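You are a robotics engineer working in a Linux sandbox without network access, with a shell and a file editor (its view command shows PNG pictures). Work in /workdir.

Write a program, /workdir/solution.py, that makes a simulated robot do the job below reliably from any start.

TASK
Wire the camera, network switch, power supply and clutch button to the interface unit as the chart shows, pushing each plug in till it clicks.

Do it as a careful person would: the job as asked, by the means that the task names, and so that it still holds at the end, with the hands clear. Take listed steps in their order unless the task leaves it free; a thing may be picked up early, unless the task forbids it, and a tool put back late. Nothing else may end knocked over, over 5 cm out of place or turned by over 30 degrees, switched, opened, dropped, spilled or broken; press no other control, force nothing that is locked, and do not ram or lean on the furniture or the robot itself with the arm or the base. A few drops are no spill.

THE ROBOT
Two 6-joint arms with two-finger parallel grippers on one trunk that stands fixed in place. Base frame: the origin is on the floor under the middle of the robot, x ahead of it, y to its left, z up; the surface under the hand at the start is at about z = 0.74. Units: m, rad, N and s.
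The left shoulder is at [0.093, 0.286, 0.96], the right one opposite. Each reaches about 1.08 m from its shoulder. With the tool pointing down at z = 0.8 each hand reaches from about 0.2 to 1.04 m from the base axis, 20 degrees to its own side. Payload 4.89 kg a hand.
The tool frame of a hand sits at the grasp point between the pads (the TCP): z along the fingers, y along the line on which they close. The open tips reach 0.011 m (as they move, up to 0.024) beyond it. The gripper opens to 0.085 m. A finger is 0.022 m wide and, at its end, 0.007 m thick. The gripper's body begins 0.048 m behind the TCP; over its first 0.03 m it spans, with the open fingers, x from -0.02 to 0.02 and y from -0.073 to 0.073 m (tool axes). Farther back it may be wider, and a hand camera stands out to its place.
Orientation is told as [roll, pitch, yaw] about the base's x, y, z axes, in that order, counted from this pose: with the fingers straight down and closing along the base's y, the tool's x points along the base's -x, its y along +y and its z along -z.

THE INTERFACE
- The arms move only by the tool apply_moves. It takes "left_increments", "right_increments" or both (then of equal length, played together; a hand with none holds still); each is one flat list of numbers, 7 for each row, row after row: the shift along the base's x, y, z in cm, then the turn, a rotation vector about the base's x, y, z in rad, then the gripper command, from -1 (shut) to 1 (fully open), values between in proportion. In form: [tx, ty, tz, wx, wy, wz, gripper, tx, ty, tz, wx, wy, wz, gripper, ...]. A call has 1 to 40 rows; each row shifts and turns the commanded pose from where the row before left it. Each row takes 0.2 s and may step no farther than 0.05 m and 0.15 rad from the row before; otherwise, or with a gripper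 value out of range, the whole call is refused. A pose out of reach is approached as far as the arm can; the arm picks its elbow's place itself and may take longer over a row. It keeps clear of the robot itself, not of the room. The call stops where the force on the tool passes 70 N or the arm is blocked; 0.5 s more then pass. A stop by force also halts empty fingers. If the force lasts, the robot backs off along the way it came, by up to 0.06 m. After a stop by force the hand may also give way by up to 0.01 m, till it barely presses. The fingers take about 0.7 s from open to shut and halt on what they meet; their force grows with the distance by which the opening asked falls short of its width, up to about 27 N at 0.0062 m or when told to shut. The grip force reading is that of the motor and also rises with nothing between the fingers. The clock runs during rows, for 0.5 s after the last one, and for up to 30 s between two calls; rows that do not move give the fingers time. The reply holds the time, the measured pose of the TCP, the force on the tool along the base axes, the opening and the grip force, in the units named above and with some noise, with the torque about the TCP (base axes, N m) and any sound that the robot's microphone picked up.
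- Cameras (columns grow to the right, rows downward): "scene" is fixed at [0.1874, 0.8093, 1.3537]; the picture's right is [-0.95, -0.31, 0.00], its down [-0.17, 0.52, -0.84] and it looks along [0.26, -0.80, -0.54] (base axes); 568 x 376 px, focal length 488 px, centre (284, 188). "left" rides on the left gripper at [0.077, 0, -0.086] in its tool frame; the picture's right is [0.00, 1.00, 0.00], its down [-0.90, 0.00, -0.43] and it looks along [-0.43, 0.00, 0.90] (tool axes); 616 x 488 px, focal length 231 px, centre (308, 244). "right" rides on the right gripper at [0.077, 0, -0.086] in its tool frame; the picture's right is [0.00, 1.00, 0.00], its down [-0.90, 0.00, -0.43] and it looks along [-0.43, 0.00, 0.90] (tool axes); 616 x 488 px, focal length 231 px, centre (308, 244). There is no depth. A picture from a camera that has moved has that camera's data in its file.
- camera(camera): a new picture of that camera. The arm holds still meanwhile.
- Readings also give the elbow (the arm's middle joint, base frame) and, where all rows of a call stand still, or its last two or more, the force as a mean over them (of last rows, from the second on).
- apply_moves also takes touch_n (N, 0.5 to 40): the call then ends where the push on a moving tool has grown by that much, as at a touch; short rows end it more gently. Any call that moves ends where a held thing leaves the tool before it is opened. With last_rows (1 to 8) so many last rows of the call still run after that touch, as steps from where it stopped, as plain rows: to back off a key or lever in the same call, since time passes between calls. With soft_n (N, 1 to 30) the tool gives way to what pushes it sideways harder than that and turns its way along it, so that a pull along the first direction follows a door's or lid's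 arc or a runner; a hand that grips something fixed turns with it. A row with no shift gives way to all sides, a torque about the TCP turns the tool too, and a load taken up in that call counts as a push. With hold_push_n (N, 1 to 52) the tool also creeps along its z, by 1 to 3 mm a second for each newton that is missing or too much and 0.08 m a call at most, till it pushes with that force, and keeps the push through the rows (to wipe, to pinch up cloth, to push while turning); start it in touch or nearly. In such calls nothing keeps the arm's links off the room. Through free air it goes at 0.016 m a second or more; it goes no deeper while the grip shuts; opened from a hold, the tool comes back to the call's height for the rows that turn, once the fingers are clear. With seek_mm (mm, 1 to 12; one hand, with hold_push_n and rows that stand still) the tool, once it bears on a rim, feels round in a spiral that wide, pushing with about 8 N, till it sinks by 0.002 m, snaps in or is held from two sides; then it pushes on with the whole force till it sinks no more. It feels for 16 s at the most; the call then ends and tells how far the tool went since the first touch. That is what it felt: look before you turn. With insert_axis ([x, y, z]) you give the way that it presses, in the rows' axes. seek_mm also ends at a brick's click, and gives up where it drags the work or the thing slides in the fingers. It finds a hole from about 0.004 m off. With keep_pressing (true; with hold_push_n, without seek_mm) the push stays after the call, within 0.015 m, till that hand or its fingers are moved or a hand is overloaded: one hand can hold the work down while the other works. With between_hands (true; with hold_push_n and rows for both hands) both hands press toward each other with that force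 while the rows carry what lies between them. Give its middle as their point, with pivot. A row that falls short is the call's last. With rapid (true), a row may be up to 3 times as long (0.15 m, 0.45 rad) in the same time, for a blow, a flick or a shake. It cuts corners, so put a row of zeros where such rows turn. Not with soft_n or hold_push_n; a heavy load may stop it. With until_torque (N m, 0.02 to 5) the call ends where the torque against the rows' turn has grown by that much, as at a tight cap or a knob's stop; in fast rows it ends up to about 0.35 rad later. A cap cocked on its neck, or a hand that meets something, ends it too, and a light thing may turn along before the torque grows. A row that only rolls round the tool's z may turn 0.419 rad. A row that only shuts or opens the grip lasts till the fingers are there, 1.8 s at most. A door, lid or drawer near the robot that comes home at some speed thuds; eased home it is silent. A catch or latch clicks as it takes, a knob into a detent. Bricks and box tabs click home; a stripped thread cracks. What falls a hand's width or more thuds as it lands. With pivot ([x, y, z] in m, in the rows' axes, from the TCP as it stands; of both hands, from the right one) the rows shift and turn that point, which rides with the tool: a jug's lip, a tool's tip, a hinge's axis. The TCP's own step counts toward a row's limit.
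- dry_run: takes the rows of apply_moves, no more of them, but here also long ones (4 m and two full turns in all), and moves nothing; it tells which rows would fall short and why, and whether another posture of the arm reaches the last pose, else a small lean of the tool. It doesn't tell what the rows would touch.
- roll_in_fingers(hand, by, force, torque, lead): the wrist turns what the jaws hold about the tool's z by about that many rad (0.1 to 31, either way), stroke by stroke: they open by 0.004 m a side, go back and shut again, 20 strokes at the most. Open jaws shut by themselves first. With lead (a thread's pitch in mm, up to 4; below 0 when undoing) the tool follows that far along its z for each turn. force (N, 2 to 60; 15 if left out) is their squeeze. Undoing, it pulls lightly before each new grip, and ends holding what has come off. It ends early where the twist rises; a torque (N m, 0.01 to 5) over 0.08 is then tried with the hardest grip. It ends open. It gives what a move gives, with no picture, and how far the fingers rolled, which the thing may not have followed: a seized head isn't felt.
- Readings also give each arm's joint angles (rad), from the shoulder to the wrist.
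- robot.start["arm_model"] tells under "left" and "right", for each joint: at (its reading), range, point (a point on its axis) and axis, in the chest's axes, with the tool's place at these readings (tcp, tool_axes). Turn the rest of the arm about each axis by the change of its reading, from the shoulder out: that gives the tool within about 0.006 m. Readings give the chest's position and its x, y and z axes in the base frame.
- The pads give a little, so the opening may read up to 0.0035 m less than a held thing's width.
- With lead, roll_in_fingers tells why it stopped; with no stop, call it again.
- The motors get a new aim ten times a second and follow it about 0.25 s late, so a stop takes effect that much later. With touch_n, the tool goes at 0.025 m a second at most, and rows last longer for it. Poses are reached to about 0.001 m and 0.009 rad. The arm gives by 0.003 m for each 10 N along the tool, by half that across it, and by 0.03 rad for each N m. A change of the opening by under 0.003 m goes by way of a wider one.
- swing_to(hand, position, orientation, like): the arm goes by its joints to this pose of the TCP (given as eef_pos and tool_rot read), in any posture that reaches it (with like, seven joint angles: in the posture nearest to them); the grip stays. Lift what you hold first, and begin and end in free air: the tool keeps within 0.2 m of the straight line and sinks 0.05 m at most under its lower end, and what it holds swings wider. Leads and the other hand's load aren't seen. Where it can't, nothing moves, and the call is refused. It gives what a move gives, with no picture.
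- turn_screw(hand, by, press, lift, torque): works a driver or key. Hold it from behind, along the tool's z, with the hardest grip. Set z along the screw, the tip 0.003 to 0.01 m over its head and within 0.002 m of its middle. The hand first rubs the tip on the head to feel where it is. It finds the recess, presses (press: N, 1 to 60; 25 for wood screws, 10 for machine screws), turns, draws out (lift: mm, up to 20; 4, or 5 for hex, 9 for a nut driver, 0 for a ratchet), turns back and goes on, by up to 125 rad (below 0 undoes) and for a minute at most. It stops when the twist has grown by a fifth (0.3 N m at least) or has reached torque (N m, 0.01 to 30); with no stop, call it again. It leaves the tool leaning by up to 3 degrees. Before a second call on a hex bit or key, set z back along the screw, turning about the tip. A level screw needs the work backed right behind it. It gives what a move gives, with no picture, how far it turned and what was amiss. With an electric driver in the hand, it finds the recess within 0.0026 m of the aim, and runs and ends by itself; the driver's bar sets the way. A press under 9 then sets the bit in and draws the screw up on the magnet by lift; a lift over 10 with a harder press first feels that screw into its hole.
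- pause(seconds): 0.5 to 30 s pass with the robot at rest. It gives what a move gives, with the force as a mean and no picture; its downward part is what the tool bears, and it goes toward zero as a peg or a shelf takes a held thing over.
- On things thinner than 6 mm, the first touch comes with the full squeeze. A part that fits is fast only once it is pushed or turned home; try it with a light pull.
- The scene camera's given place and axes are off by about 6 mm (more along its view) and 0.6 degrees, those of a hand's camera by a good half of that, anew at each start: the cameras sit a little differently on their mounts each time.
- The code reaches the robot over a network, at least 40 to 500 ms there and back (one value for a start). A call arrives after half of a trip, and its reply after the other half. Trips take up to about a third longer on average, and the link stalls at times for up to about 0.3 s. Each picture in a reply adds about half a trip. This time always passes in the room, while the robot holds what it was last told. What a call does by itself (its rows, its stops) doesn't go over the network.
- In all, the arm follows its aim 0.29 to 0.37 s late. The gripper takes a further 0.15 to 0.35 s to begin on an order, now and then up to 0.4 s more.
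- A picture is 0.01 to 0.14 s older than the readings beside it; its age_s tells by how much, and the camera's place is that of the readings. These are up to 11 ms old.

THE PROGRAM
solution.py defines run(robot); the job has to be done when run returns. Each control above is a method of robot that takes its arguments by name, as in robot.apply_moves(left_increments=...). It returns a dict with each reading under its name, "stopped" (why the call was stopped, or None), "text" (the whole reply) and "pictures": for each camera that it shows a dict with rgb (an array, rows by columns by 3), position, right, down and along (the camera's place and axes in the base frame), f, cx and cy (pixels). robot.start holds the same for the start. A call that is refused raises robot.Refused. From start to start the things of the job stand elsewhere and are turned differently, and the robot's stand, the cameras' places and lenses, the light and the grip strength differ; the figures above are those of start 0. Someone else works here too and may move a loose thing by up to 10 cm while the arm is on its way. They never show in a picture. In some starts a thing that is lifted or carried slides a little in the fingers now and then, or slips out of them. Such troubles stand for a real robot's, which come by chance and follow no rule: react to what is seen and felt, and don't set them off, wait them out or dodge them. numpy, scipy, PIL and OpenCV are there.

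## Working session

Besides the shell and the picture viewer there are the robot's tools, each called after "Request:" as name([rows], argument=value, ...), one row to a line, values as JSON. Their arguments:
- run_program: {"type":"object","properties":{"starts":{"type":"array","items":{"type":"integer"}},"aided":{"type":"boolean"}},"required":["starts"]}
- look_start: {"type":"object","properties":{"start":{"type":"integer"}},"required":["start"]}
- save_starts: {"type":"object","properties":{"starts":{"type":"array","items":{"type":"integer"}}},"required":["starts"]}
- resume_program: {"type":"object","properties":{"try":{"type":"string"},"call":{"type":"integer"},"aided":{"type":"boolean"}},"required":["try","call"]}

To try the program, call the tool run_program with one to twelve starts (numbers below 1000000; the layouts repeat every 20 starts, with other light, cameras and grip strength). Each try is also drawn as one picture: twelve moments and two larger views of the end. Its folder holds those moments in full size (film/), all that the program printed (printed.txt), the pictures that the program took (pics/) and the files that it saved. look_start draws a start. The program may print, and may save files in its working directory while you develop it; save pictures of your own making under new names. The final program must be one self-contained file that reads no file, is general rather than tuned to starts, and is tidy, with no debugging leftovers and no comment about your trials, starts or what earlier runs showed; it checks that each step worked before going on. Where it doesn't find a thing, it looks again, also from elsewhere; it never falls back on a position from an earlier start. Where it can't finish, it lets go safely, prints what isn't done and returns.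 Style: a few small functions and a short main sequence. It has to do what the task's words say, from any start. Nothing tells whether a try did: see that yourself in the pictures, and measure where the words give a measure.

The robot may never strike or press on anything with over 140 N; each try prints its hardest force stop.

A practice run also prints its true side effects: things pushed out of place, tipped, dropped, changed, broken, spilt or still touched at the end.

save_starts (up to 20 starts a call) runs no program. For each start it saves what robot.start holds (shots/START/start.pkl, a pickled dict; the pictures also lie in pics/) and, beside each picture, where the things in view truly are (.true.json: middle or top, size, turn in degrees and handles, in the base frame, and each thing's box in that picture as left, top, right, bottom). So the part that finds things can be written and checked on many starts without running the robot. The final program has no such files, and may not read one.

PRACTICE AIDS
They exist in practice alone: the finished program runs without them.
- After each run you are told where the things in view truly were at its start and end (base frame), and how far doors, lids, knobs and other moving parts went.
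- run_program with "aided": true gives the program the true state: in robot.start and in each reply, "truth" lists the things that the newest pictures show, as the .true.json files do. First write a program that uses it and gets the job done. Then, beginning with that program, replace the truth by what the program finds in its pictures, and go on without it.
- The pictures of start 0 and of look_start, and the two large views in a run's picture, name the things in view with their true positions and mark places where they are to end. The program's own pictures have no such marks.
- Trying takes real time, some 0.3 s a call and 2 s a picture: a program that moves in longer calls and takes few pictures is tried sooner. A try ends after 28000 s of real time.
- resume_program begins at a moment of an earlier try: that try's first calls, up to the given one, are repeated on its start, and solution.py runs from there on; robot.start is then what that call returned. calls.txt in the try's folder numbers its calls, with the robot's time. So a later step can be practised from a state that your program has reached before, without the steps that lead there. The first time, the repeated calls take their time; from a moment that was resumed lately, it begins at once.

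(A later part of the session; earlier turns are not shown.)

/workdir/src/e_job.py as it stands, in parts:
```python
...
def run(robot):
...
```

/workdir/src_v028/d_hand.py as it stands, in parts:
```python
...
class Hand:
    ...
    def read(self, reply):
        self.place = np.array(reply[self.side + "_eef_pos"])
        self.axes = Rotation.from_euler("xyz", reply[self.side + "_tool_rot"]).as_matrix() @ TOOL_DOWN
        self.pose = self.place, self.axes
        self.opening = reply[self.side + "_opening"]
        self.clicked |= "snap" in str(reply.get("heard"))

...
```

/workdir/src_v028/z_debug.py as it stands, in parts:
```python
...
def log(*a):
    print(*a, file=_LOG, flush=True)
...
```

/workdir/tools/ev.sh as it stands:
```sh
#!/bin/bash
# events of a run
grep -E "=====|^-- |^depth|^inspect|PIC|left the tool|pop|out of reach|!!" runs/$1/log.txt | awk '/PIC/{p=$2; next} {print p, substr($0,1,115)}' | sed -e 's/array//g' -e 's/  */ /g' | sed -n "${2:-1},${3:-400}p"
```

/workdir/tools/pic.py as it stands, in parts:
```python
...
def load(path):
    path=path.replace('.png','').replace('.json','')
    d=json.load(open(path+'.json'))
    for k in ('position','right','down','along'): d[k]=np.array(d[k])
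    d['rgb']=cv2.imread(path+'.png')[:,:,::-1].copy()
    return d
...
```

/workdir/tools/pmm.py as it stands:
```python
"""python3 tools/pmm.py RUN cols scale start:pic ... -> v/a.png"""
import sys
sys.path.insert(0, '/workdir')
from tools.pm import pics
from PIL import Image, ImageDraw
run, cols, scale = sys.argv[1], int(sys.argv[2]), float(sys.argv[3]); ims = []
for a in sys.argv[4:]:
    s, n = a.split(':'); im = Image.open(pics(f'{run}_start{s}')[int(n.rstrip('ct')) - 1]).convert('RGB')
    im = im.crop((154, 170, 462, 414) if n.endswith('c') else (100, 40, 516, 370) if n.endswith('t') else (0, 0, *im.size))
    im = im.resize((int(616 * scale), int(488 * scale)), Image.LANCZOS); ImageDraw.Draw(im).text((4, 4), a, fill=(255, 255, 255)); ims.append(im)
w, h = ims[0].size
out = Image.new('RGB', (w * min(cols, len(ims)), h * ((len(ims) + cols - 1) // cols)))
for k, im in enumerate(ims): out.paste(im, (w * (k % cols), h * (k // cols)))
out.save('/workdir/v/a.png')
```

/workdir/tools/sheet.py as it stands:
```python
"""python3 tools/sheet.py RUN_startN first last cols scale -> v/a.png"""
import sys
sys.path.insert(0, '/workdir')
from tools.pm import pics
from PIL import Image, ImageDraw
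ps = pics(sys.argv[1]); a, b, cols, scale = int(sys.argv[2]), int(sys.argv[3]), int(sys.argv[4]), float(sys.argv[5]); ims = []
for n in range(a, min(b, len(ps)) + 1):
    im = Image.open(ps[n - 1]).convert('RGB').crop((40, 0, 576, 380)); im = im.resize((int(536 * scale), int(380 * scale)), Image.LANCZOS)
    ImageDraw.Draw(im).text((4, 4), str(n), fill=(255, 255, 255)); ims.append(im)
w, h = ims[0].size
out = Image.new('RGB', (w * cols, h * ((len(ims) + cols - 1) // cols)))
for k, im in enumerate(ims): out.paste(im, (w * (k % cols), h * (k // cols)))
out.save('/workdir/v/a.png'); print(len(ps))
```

View /workdir/v/a.png

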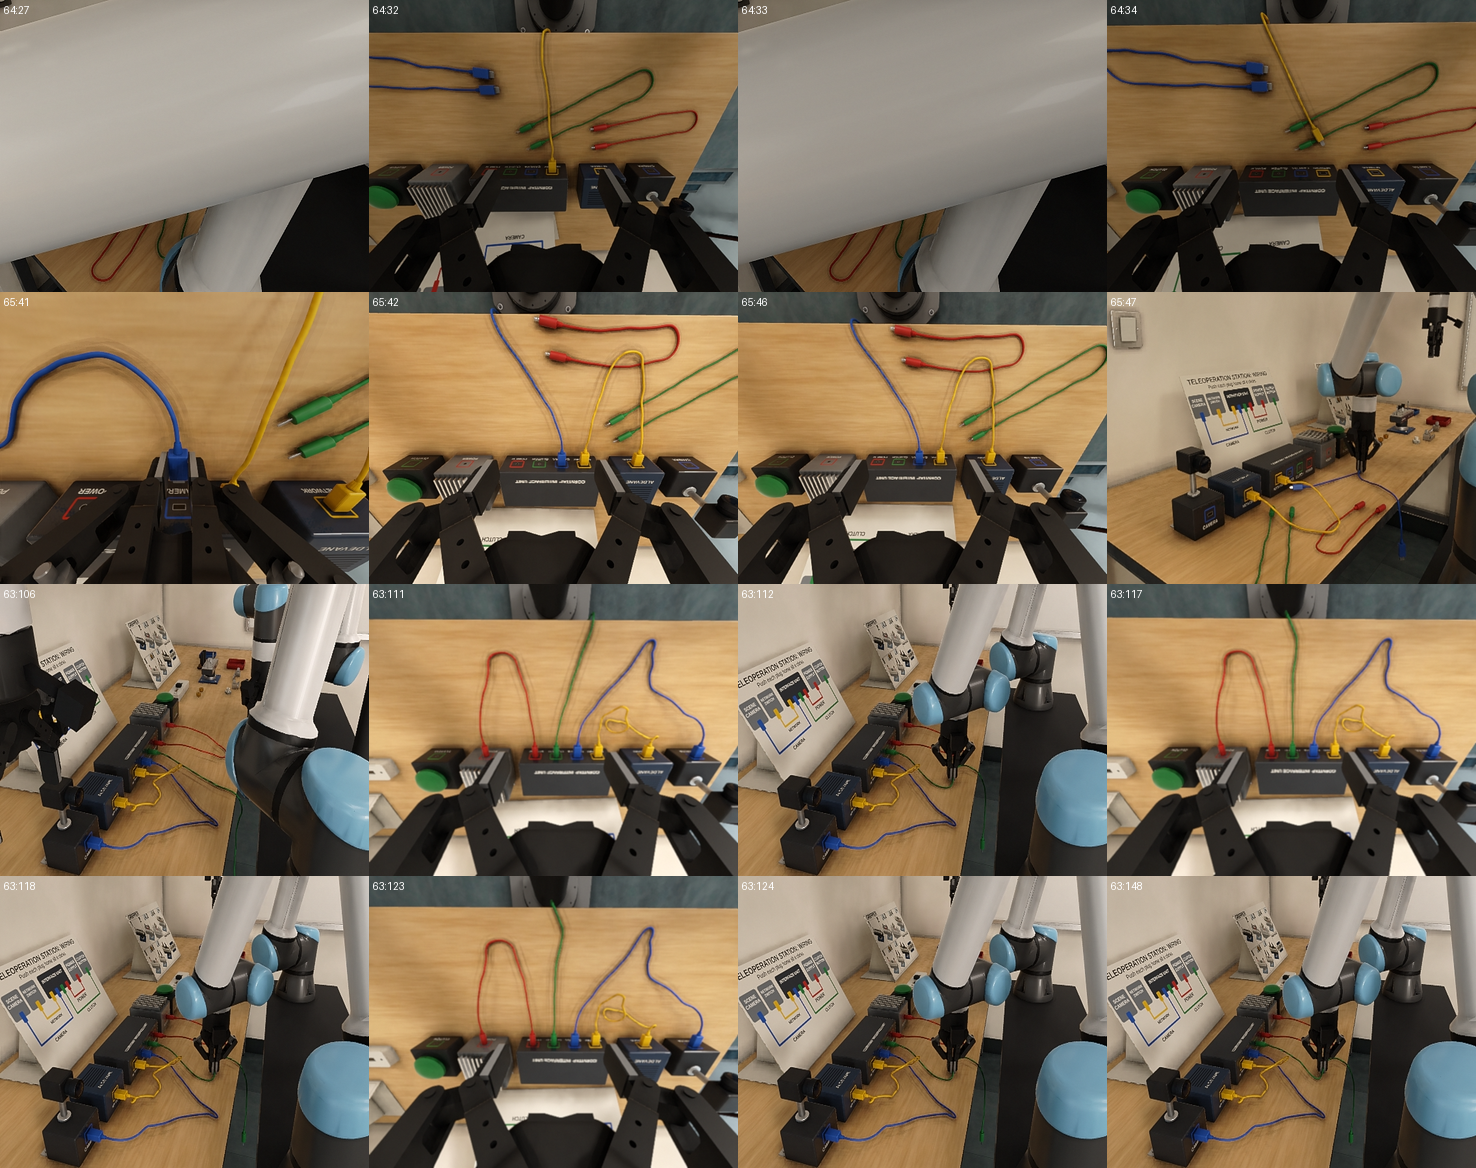

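```bash
cd /workdir && python3 tools/pmm.py 029 3 0.75 65:20 65:24 65:34 65:38 65:39 65:40 65:42 60:20 60:46; tools/ev.sh 029_start65 10 22; grep -E "^#(15[5-9]|16[0-9]) " runs/029_start65/log.txt | cut -c1-150
```

```text
PIC26 !! drop [0.2477 0.1672 0.8 ] -2.234822795273297
PIC31 ===== found yellow 0 of 1
PIC32 -- traced from socket 48 (47, (([0.3242, 0.1442, 0.743 ]), np.float64(-0.9977971378589422)))
PIC32 -- drag left [0.3635 0.1232 0.743 ] [0.0522 0. 0. ] 4 0 (0.211, ([0.4744, 0.2298, 0.747 ]), np.float64(
PIC32 -- moved False
PIC34 ===== found yellow 1 of 1
PIC35 ===== ('yellow', 'device') ('left', ([1.1171, 0.1 , 0. ]))
PIC37 depth [0.0136 0.0003 0.0001] snap
PIC38 ===== found blue 2 of 2
PIC39 ===== ('blue', 'unit') ('left', ([1.3591, 0.1 , 0. ]))
PIC41 depth [ 0.0101 -0.0002 0.0002] snap
PIC45 ===== found blue 0 of 1
PIC46 -- traced from socket 53 (52, (([0.3265, 0.0125, 0.743 ]), np.float64(-1.8500406247450485)))
#155 t343/478 l n9 [0.4236, -0.0727, 0.7646] [-0.005, -0.11, 1.36] F [-0.7, -0.1, -0.4] op 0.0295 {'touch_n': 4} stopped in row 9 (left hand): the for
#156 t345/480 l n2 [0.4236, -0.0725, 0.7653] [-0.005, -0.11, 1.36] F [-0.55, -0.17, 1.64] op 0.0175 
#157 t346/483 l n4 [0.4235, -0.0725, 0.7948] [-0.005, -0.11, 1.36] F [-0.4, -0.7, 0.0] op 0.0175 
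#158 t350/488 l n14 [0.549, 0.1259, 0.8406] [0.007, -0.098, 0.004] F [1.2, -0.2, -0.7] op 0.0175 
#159 t351/491 l n3 [0.5558, 0.1252, 0.7911] [0.007, -0.101, 0.005] F [0.6, 0.0, -0.2] op 0.0175 
#160 PIC41 left
#161 t353/495 l n2 [0.5809, 0.1268, 0.7984] [0.007, -0.101, 0.005] F [-0.1, -0.1, 0.0] op 0.0175 
#162 t354/496 l n1 [0.5815, 0.1257, 0.7983] [0.009, -0.101, 0.005] F [0.7, 0.1, 0.0] op 0.0175 
#163 t356/500 l n6 [0.5896, 0.1252, 0.7987] [0.009, -0.096, 0.005] F [0.3, 0.1, -1.3] op 0.0175 {'touch_n': 6} stopped in row 6 (left hand): the force
#164 t359/504 l n8 [0.596, 0.1256, 0.7985] [0.005, -0.094, 0.0] F [-1.7, -0.6, 0.8] op 0.0175 {'touch_n': 17} heard: snap stopped in row 8 (left hand)
#165 t360/506 l n2 [0.5967, 0.1261, 0.7983] [-0.002, -0.1, 0.002] F [-0.52, 0.06, 0.08] op 0.0295 
#166 t362/508 l n4 [0.5917, 0.1263, 0.8469] [-0.002, -0.1, 0.002] F [0.6, 0.2, 1.0] op 0.0295 
#167 t363/510 l n2 [0.5822, 0.1262, 0.9007] [0.002, -0.1, 0.0] F [0.6, -0.5, -0.8] op 0.0295 
#168 t365/513 l n5 [0.4941, 0.101, 0.9588] [-0.005, -0.005, 0.0] F [-0.86, -0.23, 0.22] op 0.0852 
#169 PIC42 left
```

View /workdir/v/a.png

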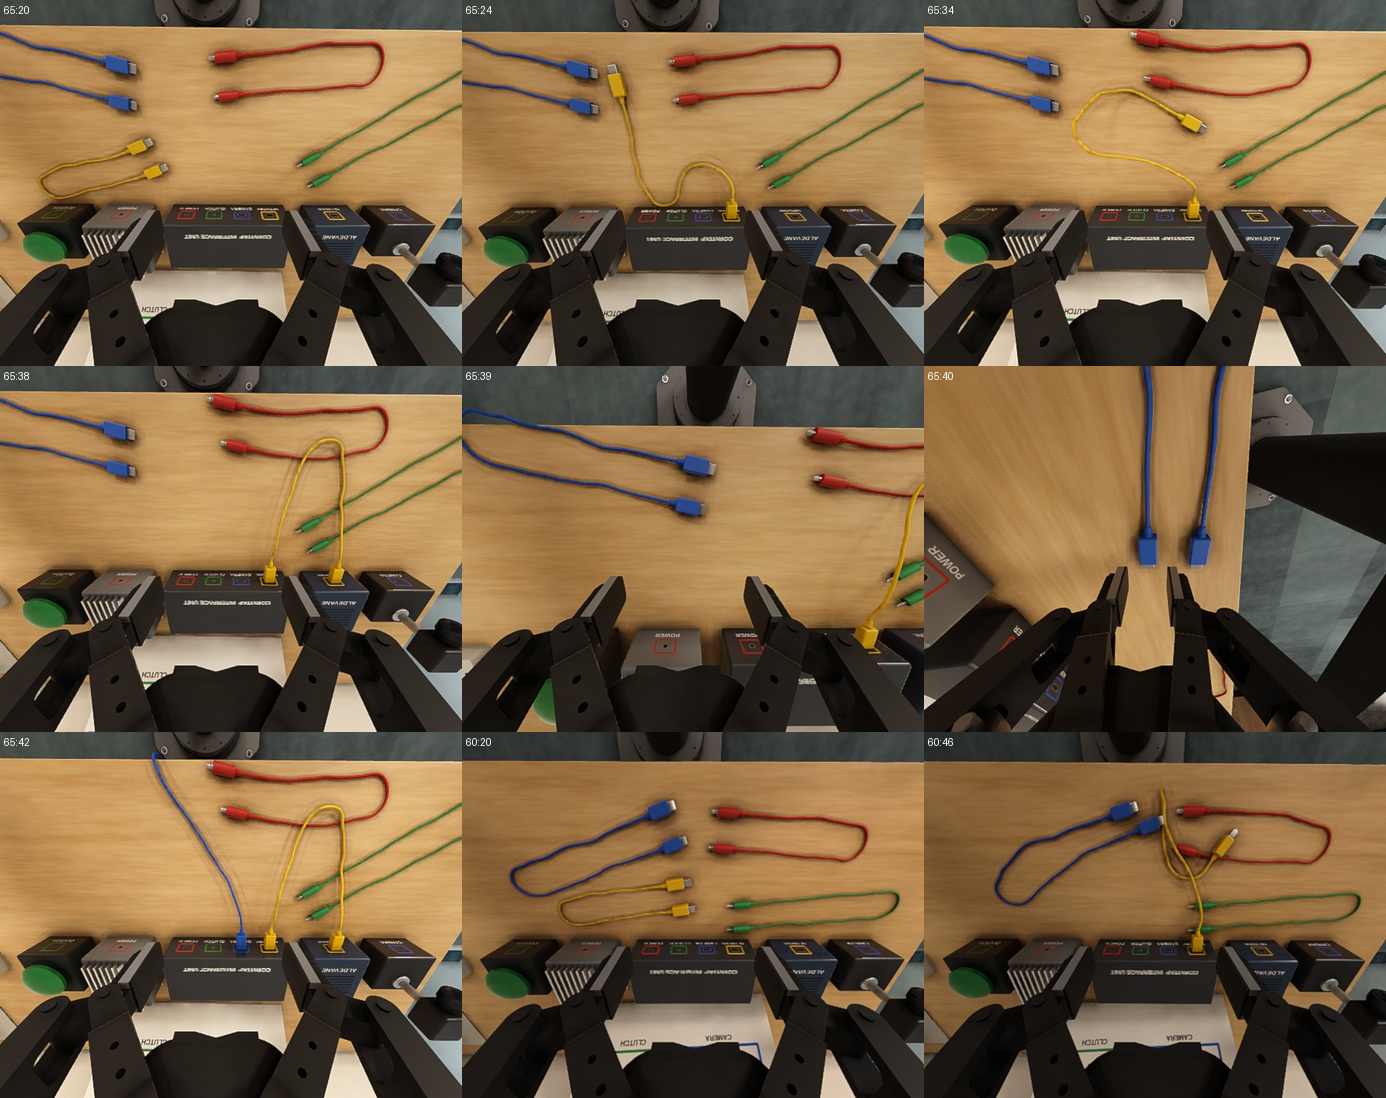

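```bash
cd /workdir && cat > tools/edge.py <<'E'
import glob, re, sys, ast, collections, numpy as np
rows = collections.defaultdict(list)
for f in sorted(glob.glob('/workdir/runs/02[1-9]_*/log.txt') + glob.glob('/workdir/runs/03*/log.txt')):
    L = open(f).read().split('\n'); run = f.split('/')[-2]; start = int(run.split('start')[1])
    seen = set(); cur = []; before = {}
    for l in L:
        if l.startswith('STATE'):
            st = eval(l.split(' ', 2)[2]); face = np.mean([v[0] for v in st['sockets'].values()]); ym = np.mean([v[1] for v in st['sockets'].values()]); cur = []
        m = re.match(r'  \?survey (\w+) at \[\s*(\S+)\s+(\S+)\s+\S+\s*\] yaw (\S+)', l)
        if m: cur.append((float(m[2]) - face + 0.305, float(m[3]) - ym, float(m[4])))
        m = re.match(r'===== found (\w+) (\d) of (\d)', l)
        if m and m[3] == '2': before[m[1]] = cur
        if m and m[3] == '1' and m[1] not in seen:
            seen.add(m[1]); rows[m[1], start % 20].append((run[:3], min([c[0] for c in before.get(m[1], [])], default=-1), cur[0] if cur else None))
for k in sorted(rows):
    if any(r[2] is None or r[2][0] < 0.075 for r in rows[k]):
        print(k, ' '.join(f"{r[0]}:{r[1]*100:.0f}->" + (f"{r[2][0]*100:.0f}({r[2][2]:.0f})" if r[2] else 'LOST') for r in rows[k]))
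E
python3 tools/edge.py
```

```text
('blue', 0) 025:8->8(97) 029:8->7(89)
('blue', 1) 021:6->6(94) 024:6->4(-137) 025:6->6(93) 029:6->6(93)
('blue', 2) 021:10->9(84) 027:14->14(57) 028:8->5(102) 028:8->5(98) 028:8->5(99)
('blue', 5) 021:7->LOST 029:7->LOST
('blue', 6) 021:9->8(60) 024:9->4(156) 025:9->8(60) 029:6->6(94)
('blue', 8) 021:9->4(99) 024:9->4(-128) 025:9->4(100)
('blue', 9) 025:7->6(85) 027:10->10(76)
('blue', 11) 021:9->8(135) 024:12->16(4) 025:6->6(-140) 028:9->7(105) 028:10->8(108) 028:4->6(-126) 028:10->7(106) 028:9->7(108)
('blue', 12) 021:7->6(102) 024:8->5(178) 025:8->7(106) 027:11->11(72)
('blue', 13) 025:5->4(81)
('blue', 16) 021:7->7(109) 024:9->5(-178) 025:9->8(73) 027:12->12(69)
('blue', 18) 021:7->6(89) 024:7->4(-176) 025:7->6(91) 027:12->19(-2)
('blue', 19) 021:6->6(89) 024:6->LOST 025:6->6(89)
('green', 1) 021:7->7(-69) 025:9->10(-151) 029:8->8(-74)
('green', 2) 021:7->7(-120) 027:7->6(-119) 028:5->5(-120) 028:6->6(-120) 028:8->8(-120)
('green', 7) 021:9->8(-71) 027:7->7(-80)
('green', 11) 021:7->7(-79) 025:8->8(-83) 027:11->11(-63) 028:10->10(-77) 028:11->11(-88) 028:9->9(-64) 028:11->11(-90) 028:13->13(-79)
('green', 12) 021:19->21(-133) 025:7->7(-104) 027:7->7(-100)
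('green', 16) 021:10->10(-118) 025:14->14(-97) 027:7->7(-128)
('green', 18) 021:9->9(-81) 025:10->10(-76) 027:4->5(-116)
('green', 19) 021:6->6(-83) 025:9->9(-86)
('red', 0) 025:7->4(-98) 029:9->8(-88)
('red', 1) 021:5->4(-110) 025:5->4(-110) 029:6->3(-117)
('red', 2) 021:9->7(-80) 027:7->6(-99) 028:10->8(-89) 028:10->8(-86) 028:7->5(-98)
('red', 3) 021:8->6(-104) 029:7->4(-126)
('red', 5) 021:9->7(-74) 029:9->7(-86)
('red', 6) 021:5->2(-154) 025:7->14(62) 029:11->11(-72)
('red', 7) 021:6->4(-129) 027:6->5(-118)
('red', 8) 021:15->15(-53) 025:4->4(-115)
('red', 11) 021:7->4(-121) 025:9->7(-93) 027:9->9(-74) 028:17->LOST 028:9->26(-1) 028:11->8(-84) 028:9->26(-1) 028:1->LOST
('red', 12) 021:10->9(-70) 025:10->8(-81) 027:7->5(-110)
('red', 16) 021:16->16(-49) 025:10->7(-115) 027:17->17(-69)
('red', 18) 021:4->4(-117) 025:4->4(-109) 027:6->6(-118)
('red', 19) 021:10->7(-86) 025:12->11(-77)
('yellow', 3) 021:13->7(134) 029:13->7(135)
('yellow', 11) 021:16->14(-179) 024:20->12(108) 025:21->17(66) 027:15->17(59) 028:10->10(92) 028:11->11(91) 028:21->17(66) 028:11->11(83) 028:8->7(108)
('yellow', 12) 021:15->16(-120) 022:-100->19(-84) 024:14->18(-105) 025:15->19(168) 027:7->7(109)
('yellow', 18) 021:20->13(110) 024:20->14(-141) 025:20->13(128) 027:7->7(151)
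```

```bash
cd /workdir && ls runs | grep -E "start(5|25|45|65|85|105|19|39|59)$" | tr '\n' ' '; for r in 021 024; do python3 tools/brief.py $r | grep -E "^(25|19|5|45) " | cut -c1-250; done; ls runs/026_start105/pics | wc -l; tools/ev.sh 021_start25 6 20; grep -A14 "traced from socket" runs/021_start25/log.txt | cut -c1-170 | head -40
```

```text
014_start5 015_start5 018_start5 019_start5 020_start5 021_start25 021_start39 024_start19 025_start59 026_start105 029_start65 25 |Y: Pu21 ok Pd25 ok |B: Pu29 ok lost35 R Pd39 ok |R: L Pu47 ok Pd51 ok |G: L Pu59 ok Pd63 ok
19 |Y: Pd21 ok Pu25 ok |B: Pd29 ok lost35 R lost41 R0 lost46 R0 lost51 R0 lost56 R0 lost61 R0 lost66 R0 lost71 R0 lost76 R0
140
PIC27 depth [0.0108 0.0012 0.0002] {'snap'}
PIC28 ===== found blue 2 of 2
PIC29 ===== ('blue', 'unit') ('left', ([1.3621, 0.1 , 0. ]))
PIC31 depth [0.0081 0.0006 0.0007] {'snap'}
PIC35 ===== found blue 0 of 1
PIC36 -- traced from socket 53 (([0.3285, 0.0164, 0.743 ]), np.float64(-1.8000000000000003))
PIC36 -- drag left [0.3479 0.0019 0.743 ] [0.4 0. 0. ] 3 0 46
PIC36 -- moved True
PIC38 ===== found blue 1 of 1
PIC39 ===== ('blue', 'device') ('left', ([1.9621, 0.32 , 0. ]))
PIC41 depth [ 0.0093 0.0005 -0.0012] {'snap'}
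PIC42 ===== found red 2 of 2
PIC44 -- traced 55 33.75 [0.3902 0.2711 0.743 ]
PIC44 -- drag left [0.3705 0.3236 0.743 ] [0.1253 0. 0. ] 1 4 0.013499999999999984
PIC44 -- moved True
-- traced from socket 53 (array([0.3285, 0.0164, 0.743 ]), np.float64(-1.8000000000000003))
-- drag left [0.3479 0.0019 0.743 ] [0.4 0.  0. ] 3 0 46
#136 t251/399 l n6 [0.3476, 0.0028, 0.9011] [-0.002, 0.004, 0.401] F [-0.1, 0.8, 0.0] op 0.0186 
#137 t254/402 l n8 [0.3474, 0.0035, 0.7846] [-0.002, 0.007, 0.4] F [0.9, -0.3, 0.6] op 0.0186 
#138 t254/403 l n1 [0.3478, 0.0019, 0.7846] [-0.004, 0.007, 0.4] F [0.0, -0.4, 0.2] op 0.0186 
#139 t257/406 l n6 [0.3495, 0.0015, 0.7643] [-0.004, 0.007, 0.4] F [0.3, -0.2, -0.4] op 0.0186 {'touch_n': 4} stopped in row 6 (left hand): the force on the tool changed 
#140 t258/408 l n2 [0.3494, 0.0015, 0.7643] [-0.004, 0.007, 0.4] F [-0.14, 0.26, 0.39] op 0.0022 
#141 t259/411 l n2 [0.3482, 0.0023, 0.783] [-0.004, 0.007, 0.4] F [-0.3, -0.7, 0.3] op 0.0022 
#142 t268/429 l n40 [0.4655, 0.1173, 0.8943] [-0.004, 0.007, 0.4] F [-0.7, 0.2, -0.1] op 0.0022 {'touch_n': 4}
#143 t277/448 l n40 [0.5804, 0.2339, 1.0059] [0.0, 0.005, 0.398] F [-1.0, -0.2, -0.5] op 0.0022 {'touch_n': 4}
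#144 t286/464 l n40 [0.5085, 0.0611, 0.9371] [0.002, 0.002, 0.398] F [0.5, -0.1, -0.4] op 0.0022 {'touch_n': 4}
#145 t294/483 l n40 [0.4552, -0.0841, 0.8437] [0.002, 0.002, 0.398] F [-1.0, 0.0, -0.3] op 0.0022 {'touch_n': 4}
#146 t297/489 l n10 [0.4573, -0.0983, 0.7946] [0.002, 0.002, 0.4] F [0.0, 1.1, -0.1] op 0.0022 {'touch_n': 4}
-- moved True
#147 PIC37 scene
```

```bash
cd /workdir && for r in 014 015 018 019 020; do python3 tools/brief.py $r 2>/dev/null | grep -E "^(5) " | cut -c1-250; done; python3 tools/sheet.py 026_start105 28 43 4 0.6
```

```text
5 Pu21 ok Pd25 ok Bu29 Pu31 ok Pd35 ok Pu51 ok Pd55 ok POP#273 Pu77 ok Pd81
5 Bu21 Pu23 ok Pd27 ok Pu31 ok Pd35 ok Pu39 ok Pu65 x Pu69 x Pu73 x Pu77 x
5 |Y: Pu21 ok Pd25 ok |B: Pu29 ok lost35 R0 lost40 R0 lost45 R0 lost50 R0 lost55 R0 lost60 R0 lost65 R0 lost70 R0 lost75 R0 |R: Pu78 ok Bd82 d Pd85 ok |G: L Bu93 d Pu96 x tx tx Pu100 ok Bd104 d Pd107 x tx tx tx Pd111 x tok |B: lost120 R0 lost125 R0 l
5 |B: lost4 R Bd8 d Pd11 ok
5 |B: lost4 R Bd8 d Pd11 ok
67
```

View /workdir/v/a.png

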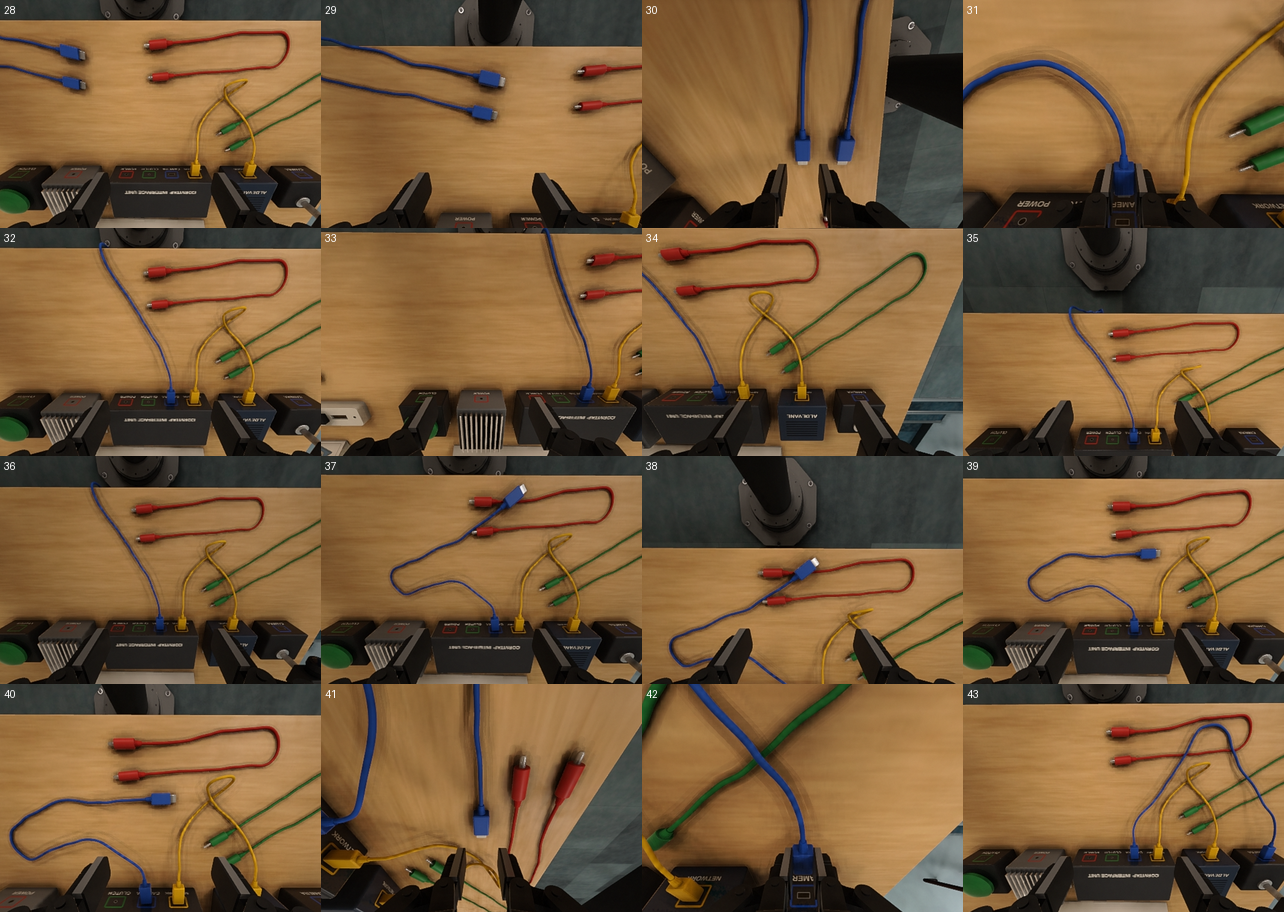

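```bash
cd /workdir && cat > tools/edge2.py <<'E'
import glob, re, sys, ast, collections, numpy as np
rows = []
for f in sorted(glob.glob('/workdir/runs/02[1356789]_*/log.txt') + glob.glob('/workdir/runs/03*/log.txt')):
    L = open(f).read().split('\n'); run = f.split('/')[-2]; start = int(run.split('start')[1])
    seen = set(); cur = []; before = {}; above = None
    for l in L:
        if l.startswith('STATE'):
            st = eval(l.split(' ', 2)[2]); face = np.mean([v[0] for v in st['sockets'].values()]); ym = np.mean([v[1] for v in st['sockets'].values()]); cur = []
        m = re.match(r'  \?(survey|above) (\w+) at \[\s*(\S+)\s+(\S+)\s+\S+\s*\] yaw (\S+)', l)
        if m:
            p = np.array([float(m[3]) - face, float(m[4]) - ym, float(m[5])])
            if m[1] == 'survey': cur.append(p)
            else: above = p
        m = re.match(r'===== found (\w+) (\d) of (\d)', l)
        if m and m[3] == '2': before[m[1]] = cur
        if m and m[3] == '1' and m[1] not in seen and len(before.get(m[1], [])) >= 2:
            c = m[1]; seen.add(c)
            key = [k for k in st['seated'] if k[0] == c][0]; s = np.array(st['sockets'][key][:2]) - [face, ym]
            a, b = sorted(before[c][:2], key=lambda p: np.linalg.norm(p[:2] - above[:2]))
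            rows.append((c, np.linalg.norm(a[:2] - s), start % 20, run[:3], key[1][0], a, b, cur[0] if cur else None))
np.set_printoptions(precision=2, suppress=True)
for c, d, lay, run, end, a, b, e in sorted(rows, key=lambda r: r[:2]):
    if e is None or (np.linalg.norm(e[:2] - b[:2]) > 0.03 or d > 0.24) :
        print(c, f'carry {d:.2f} lay {lay:2d} {run} {end} from {a[0]:.2f} {a[1]:.2f} {a[2]:4.0f} other {b[0]:.2f} {b[1]:.2f} ->', 'LOST' if e is None else f'{e[0]:.2f} {e[1]:.2f} {e[2]:4.0f}')
print(len(rows))
E
python3 tools/edge2.py
```

```text
blue carry 0.22 lay  2 028 u from -0.19 -0.08  107 other -0.23 -0.13 -> -0.26 -0.11  102
blue carry 0.22 lay  2 028 u from -0.19 -0.08  103 other -0.23 -0.13 -> -0.26 -0.11   98
blue carry 0.22 lay  2 028 u from -0.19 -0.08  102 other -0.23 -0.13 -> -0.26 -0.10   99
blue carry 0.25 lay 11 028 u from -0.13 -0.18  149 other -0.21 -0.14 -> -0.23 -0.12  108
blue carry 0.25 lay  8 025 u from -0.17 -0.16   78 other -0.22 -0.15 -> -0.27 -0.11  100
blue carry 0.25 lay 11 028 u from -0.11 -0.20  138 other -0.21 -0.13 -> -0.23 -0.12  108
blue carry 0.25 lay  8 021 u from -0.17 -0.16   78 other -0.22 -0.15 -> -0.27 -0.11   99
blue carry 0.25 lay  3 021 u from -0.17 -0.15   87 other -0.22 -0.15 -> -0.23 -0.15   71
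blue carry 0.25 lay  3 029 u from -0.17 -0.15   87 other -0.22 -0.15 -> -0.23 -0.14   71
blue carry 0.26 lay  1 025 u from -0.19 -0.15  102 other -0.24 -0.16 -> -0.25 -0.16   93
blue carry 0.26 lay  1 021 u from -0.19 -0.15  102 other -0.24 -0.16 -> -0.25 -0.16   94
blue carry 0.26 lay  1 029 u from -0.19 -0.15  101 other -0.24 -0.16 -> -0.25 -0.16   93
blue carry 0.27 lay  5 021 u from -0.19 -0.17   78 other -0.24 -0.16 -> LOST
blue carry 0.27 lay  5 029 u from -0.19 -0.17   78 other -0.24 -0.16 -> LOST
blue carry 0.28 lay 11 028 u from -0.26 -0.07 -117 other -0.25 -0.04 -> -0.25 -0.04 -126
blue carry 0.35 lay 18 027 d from -0.18 0.03   87 other -0.14 -0.00 -> -0.11 0.02   -2
green carry 0.25 lay  0 029 d from -0.10 -0.09  -85 other -0.01 0.07 -> -0.03 0.08   -5
green carry 0.26 lay 16 021 u from -0.14 -0.24  -98 other -0.21 -0.08 -> -0.21 -0.08 -118
green carry 0.26 lay 16 027 u from -0.14 -0.24 -101 other -0.24 -0.09 -> -0.24 -0.09 -128
red carry 0.10 lay 16 021 u from -0.08 -0.02  -91 other -0.15 -0.05 -> -0.14 -0.14  -49
red carry 0.11 lay 11 028 u from -0.11 -0.08  -95 other -0.30 0.06 -> LOST
red carry 0.11 lay 16 027 u from -0.10 -0.12  -93 other -0.14 -0.10 -> -0.13 -0.14  -69
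red carry 0.12 lay  8 021 u from -0.11 -0.03  -85 other -0.16 -0.07 -> -0.15 -0.13  -53
red carry 0.12 lay 13 025 u from -0.10 -0.01  -81 other -0.21 -0.03 -> -0.23 -0.06  -89
red carry 0.13 lay 12 027 u from -0.13 -0.08  -88 other -0.23 -0.01 -> -0.26 -0.04 -110
red carry 0.14 lay 19 021 u from -0.13 -0.02  -90 other -0.21 -0.03 -> -0.23 -0.06  -86
red carry 0.14 lay 19 025 u from -0.13 -0.01  -92 other -0.19 -0.07 -> -0.20 -0.12  -77
red carry 0.14 lay  5 029 u from -0.13 -0.02  -90 other -0.21 -0.03 -> -0.23 -0.06  -86
red carry 0.15 lay 11 028 u from -0.13 -0.02  -89 other -0.20 -0.03 -> -0.22 -0.06  -84
red carry 0.15 lay  4 025 u from -0.14 -0.02  -93 other -0.21 -0.03 -> -0.23 -0.06  -87
red carry 0.15 lay 12 025 u from -0.14 -0.02  -93 other -0.20 -0.03 -> -0.23 -0.06  -81
red carry 0.15 lay  9 025 u from -0.14 -0.02  -93 other -0.20 -0.03 -> -0.23 -0.07  -93
red carry 0.15 lay  2 028 u from -0.14 -0.02  -92 other -0.20 -0.03 -> -0.23 -0.07  -89
red carry 0.15 lay  2 021 u from -0.15 -0.04  -94 other -0.22 -0.03 -> -0.24 -0.06  -80
red carry 0.15 lay  2 028 u from -0.14 -0.02  -93 other -0.20 -0.03 -> -0.23 -0.07  -86
red carry 0.16 lay 11 025 u from -0.14 -0.01 -102 other -0.21 -0.03 -> -0.23 -0.06  -93
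red carry 0.16 lay  0 025 u from -0.16 -0.06  -82 other -0.24 -0.02 -> -0.26 -0.05  -98
red carry 0.17 lay  2 028 u from -0.16 -0.06  -86 other -0.23 -0.03 -> -0.26 -0.06  -98
red carry 0.17 lay 16 025 u from -0.17 -0.05  -91 other -0.20 -0.01 -> -0.24 -0.08 -115
red carry 0.19 lay  3 021 u from -0.18 -0.05  -91 other -0.22 -0.04 -> -0.25 -0.08 -104
red carry 0.19 lay  3 029 u from -0.19 -0.05  -90 other -0.24 -0.01 -> -0.27 -0.06 -126
red carry 0.21 lay  7 021 u from -0.21 -0.06  -91 other -0.24 -0.01 -> -0.27 -0.06 -129
red carry 0.21 lay  1 029 u from -0.20 0.00  -69 other -0.25 -0.01 -> -0.27 -0.07 -117
red carry 0.22 lay 11 028 u from -0.22 -0.08 -128 other -0.08 -0.07 -> -0.05 -0.05   -1
red carry 0.22 lay 11 028 u from -0.22 -0.07 -123 other -0.09 -0.06 -> -0.05 -0.05   -1
red carry 0.22 lay 11 021 u from -0.19 0.03  -77 other -0.23 0.01 -> -0.26 -0.03 -121
red carry 0.22 lay  1 021 u from -0.21 0.00  -62 other -0.25 -0.01 -> -0.27 -0.06 -110
red carry 0.22 lay  1 025 u from -0.21 -0.00  -62 other -0.25 -0.01 -> -0.27 -0.06 -110
red carry 0.25 lay  6 021 u from -0.20 0.07  -42 other -0.26 0.05 -> -0.29 0.01 -154
red carry 0.34 lay  6 025 d from -0.23 0.05  -57 other -0.20 0.07 -> -0.17 0.07   62
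yellow carry 0.11 lay 16 027 u from -0.08 0.00   99 other -0.16 0.04 -> -0.18 0.07   93
yellow carry 0.12 lay  0 029 u from -0.07 -0.02   99 other -0.12 -0.03 -> -0.16 0.03   81
yellow carry 0.12 lay  0 025 u from -0.07 -0.02   99 other -0.12 -0.03 -> -0.16 0.03   82
yellow carry 0.13 lay  6 021 u from -0.05 -0.04   66 other -0.09 -0.02 -> -0.11 0.03   49
yellow carry 0.13 lay  6 025 u from -0.05 -0.04   65 other -0.09 -0.02 -> -0.11 0.03   47
yellow carry 0.13 lay  6 029 u from -0.05 -0.04   65 other -0.09 -0.02 -> -0.11 0.03   47
yellow carry 0.15 lay  7 027 u from -0.13 0.01   88 other -0.22 0.04 -> -0.23 0.07   98
yellow carry 0.15 lay 16 025 u from -0.06 -0.06  109 other -0.10 -0.07 -> -0.19 0.05  111
yellow carry 0.17 lay 19 021 u from -0.08 -0.07   95 other -0.13 -0.07 -> -0.18 -0.03   96
yellow carry 0.17 lay 19 025 u from -0.08 -0.07   94 other -0.13 -0.07 -> -0.18 -0.03   95
yellow carry 0.17 lay  4 025 u from -0.07 -0.08  125 other -0.11 -0.11 -> -0.21 0.00  155
yellow carry 0.17 lay  4 029 u from -0.07 -0.08  125 other -0.11 -0.11 -> -0.21 0.00  160
yellow carry 0.19 lay 11 021 u from -0.10 -0.08   56 other -0.15 -0.04 -> -0.17 0.02 -179
yellow carry 0.19 lay 11 025 u from -0.05 -0.10   77 other -0.10 -0.08 -> -0.13 -0.05   66
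yellow carry 0.19 lay 11 028 u from -0.05 -0.10   77 other -0.10 -0.08 -> -0.13 -0.05   66
yellow carry 0.19 lay 11 027 u from -0.15 -0.04   93 other -0.10 -0.08 -> -0.14 -0.05   59
yellow carry 0.20 lay  3 021 u from -0.13 -0.08   62 other -0.17 -0.06 -> -0.24 -0.05  134
yellow carry 0.20 lay  3 029 u from -0.13 -0.08   63 other -0.17 -0.06 -> -0.24 -0.05  135
yellow carry 0.20 lay  7 021 u from -0.10 -0.10   61 other -0.15 -0.08 -> -0.18 0.05   81
yellow carry 0.21 lay  1 029 u from -0.05 -0.12   97 other -0.10 -0.13 -> -0.22 -0.07  161
yellow carry 0.21 lay  1 025 u from -0.05 -0.12   95 other -0.10 -0.13 -> -0.22 -0.07  161
yellow carry 0.21 lay  2 021 u from -0.04 -0.13   56 other -0.08 -0.09 -> -0.12 -0.06   53
yellow carry 0.23 lay  5 029 u from -0.07 -0.14  112 other -0.12 -0.16 -> -0.22 -0.11 -172
yellow carry 0.23 lay  5 021 u from -0.07 -0.14  112 other -0.12 -0.16 -> -0.22 -0.11 -171
yellow carry 0.23 lay 12 021 d from -0.16 0.03  131 other -0.11 -0.14 -> -0.14 -0.16 -120
yellow carry 0.23 lay 13 025 u from -0.04 -0.15   91 other -0.10 -0.15 -> -0.18 -0.08  142
yellow carry 0.24 lay  9 025 u from -0.05 -0.15   80 other -0.10 -0.14 -> -0.16 -0.07  118
yellow carry 0.29 lay 18 027 u from -0.23 0.25   98 other -0.23 0.03 -> -0.23 0.03  151
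yellow carry 0.30 lay 18 021 u from -0.05 -0.22   62 other -0.11 -0.19 -> -0.17 -0.08  110
yellow carry 0.30 lay 18 025 u from -0.05 -0.22   63 other -0.11 -0.19 -> -0.17 -0.10  128
179
```

```bash
cd /workdir && grep -h -B3 -E "passed|70 N|blocked" runs/029_start66/log.txt runs/029_start60/log.txt runs/029_start65/log.txt | cut -c1-260 | head -30; python3 - <<'E'
import json, glob, numpy as np
for s in range(20):
    f = glob.glob(f'/workdir/shots/{s}/pics/*scene*.true.json') + glob.glob(f'/workdir/shots/*{s}/*.true.json')
    if not f: print(s, 'none'); continue
    if s == 0: print(f[:3], str(json.load(open(f[0])))[:600])
E
ls shots | head -30 | tr '\n' ' '
```

```text
#533 t1180/1783 l n1 [0.3265, 0.253, 0.784] [0.005, -0.003, -0.253] F [0.5, -0.3, -0.3] op 0.0186 
#534 t1181/1784 l n1 [0.3246, 0.2515, 0.7852] [0.005, -0.003, -0.251] F [0.0, 0.1, -0.2] op 0.0186 
#535 t1183/1786 l n9 [0.3244, 0.251, 0.7643] [0.004, -0.005, -0.251] F [1.5, -1.2, 2.8] op 0.0186 {'touch_n': 4}
#536 t1185/1788 l n2 [0.3236, 0.2512, 0.7643] [0.004, -0.005, -0.251] F [0.59, -0.46, 4.31] op 0.0033  stopped in row 1 (left hand): the force on the tool passed its limit at 70 N (the readings are from after the 
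--
#617 t1374/2104 r n40 [0.3248, -0.1686, 0.9771] [0.002, 0.007, 1.489] F [0.1, -1.2, 0.5] op 0.0023 {'touch_n': 4}
#618 t1382/2125 r n40 [0.398, -0.3573, 0.9781] [0.002, 0.007, 2.169] F [0.6, 0.4, -0.1] op 0.0023 {'touch_n': 4}
#619 t1391/2143 r n40 [0.3404, -0.3266, 0.8724] [0.002, 0.008, 2.344] F [-0.3, -0.3, 0.1] op 0.0023 {'touch_n': 4}
#620 t1397/2156 r n26 [0.3073, -0.2915, 0.7643] [0.002, 0.008, 2.344] F [-1.1, 0.5, -0.3] op 0.0023 {'touch_n': 4} stopped in row 26 (right hand): the force on the tool passed its limit at 70 N (the readings are from after th
--
#1374 t3412/5158 l n9 [0.4, 0.1265, 0.7658] [0.0, -0.105, -2.035] F [-0.5, 0.4, 2.4] op 0.0293 {'touch_n': 4}
#1375 t3418/5173 l n2 [0.3996, 0.1267, 0.7665] [0.002, -0.097, -2.026] F [-1.06, 1.3, 4.39] op 0.0155 
-- tipped 0.0155
#1376 t3419/5176 l n4 [0.4, 0.1265, 0.7685] [0.003, -0.097, -2.024] F [-0.2, -0.4, -0.3] op 0.0137  stopped in row 2 (left hand): the force on the tool passed its limit at 70 N (the readings are from after the 
['/workdir/shots/0/pics/000_scene.true.json'] {'time_s': 0.0, 'things': [{'name': 'blue lead', 'centre': [0.416, -0.094, 0.743], 'corners': [[0.47, -0.199, 0.742], [0.394, 0.045, 0.747], [0.347, 0.029, 0.747], [0.436, -0.215, 0.742]], 'top_z': 0.747, 'box': [300, 157, 333, 220]}, {'name': 'blue plug', 'centre': [0.387, 0.067, 0.747], 'size': [0.018, 0.014, 0.049], 'yaw': 19.0, 'tilt': 90, 'foot_top_z': [0.74, 0.754], 'box': [304, 220, 314, 237]}, {'name': 'blue plug', 'centre': [0.339, 0.05, 0.747], 'size': [0.018, 0.014, 0.049], 'yaw': 19.0, 'tilt': 90, 'foot_top_z': [0.74, 0.754], 'box': [329, 219, 339, 236]}, {'name': 'yellow lead', 'c
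0 1 10 11 12 13 14 15 16 17 18 19 2 3 4 5 6 7 8 9 
```

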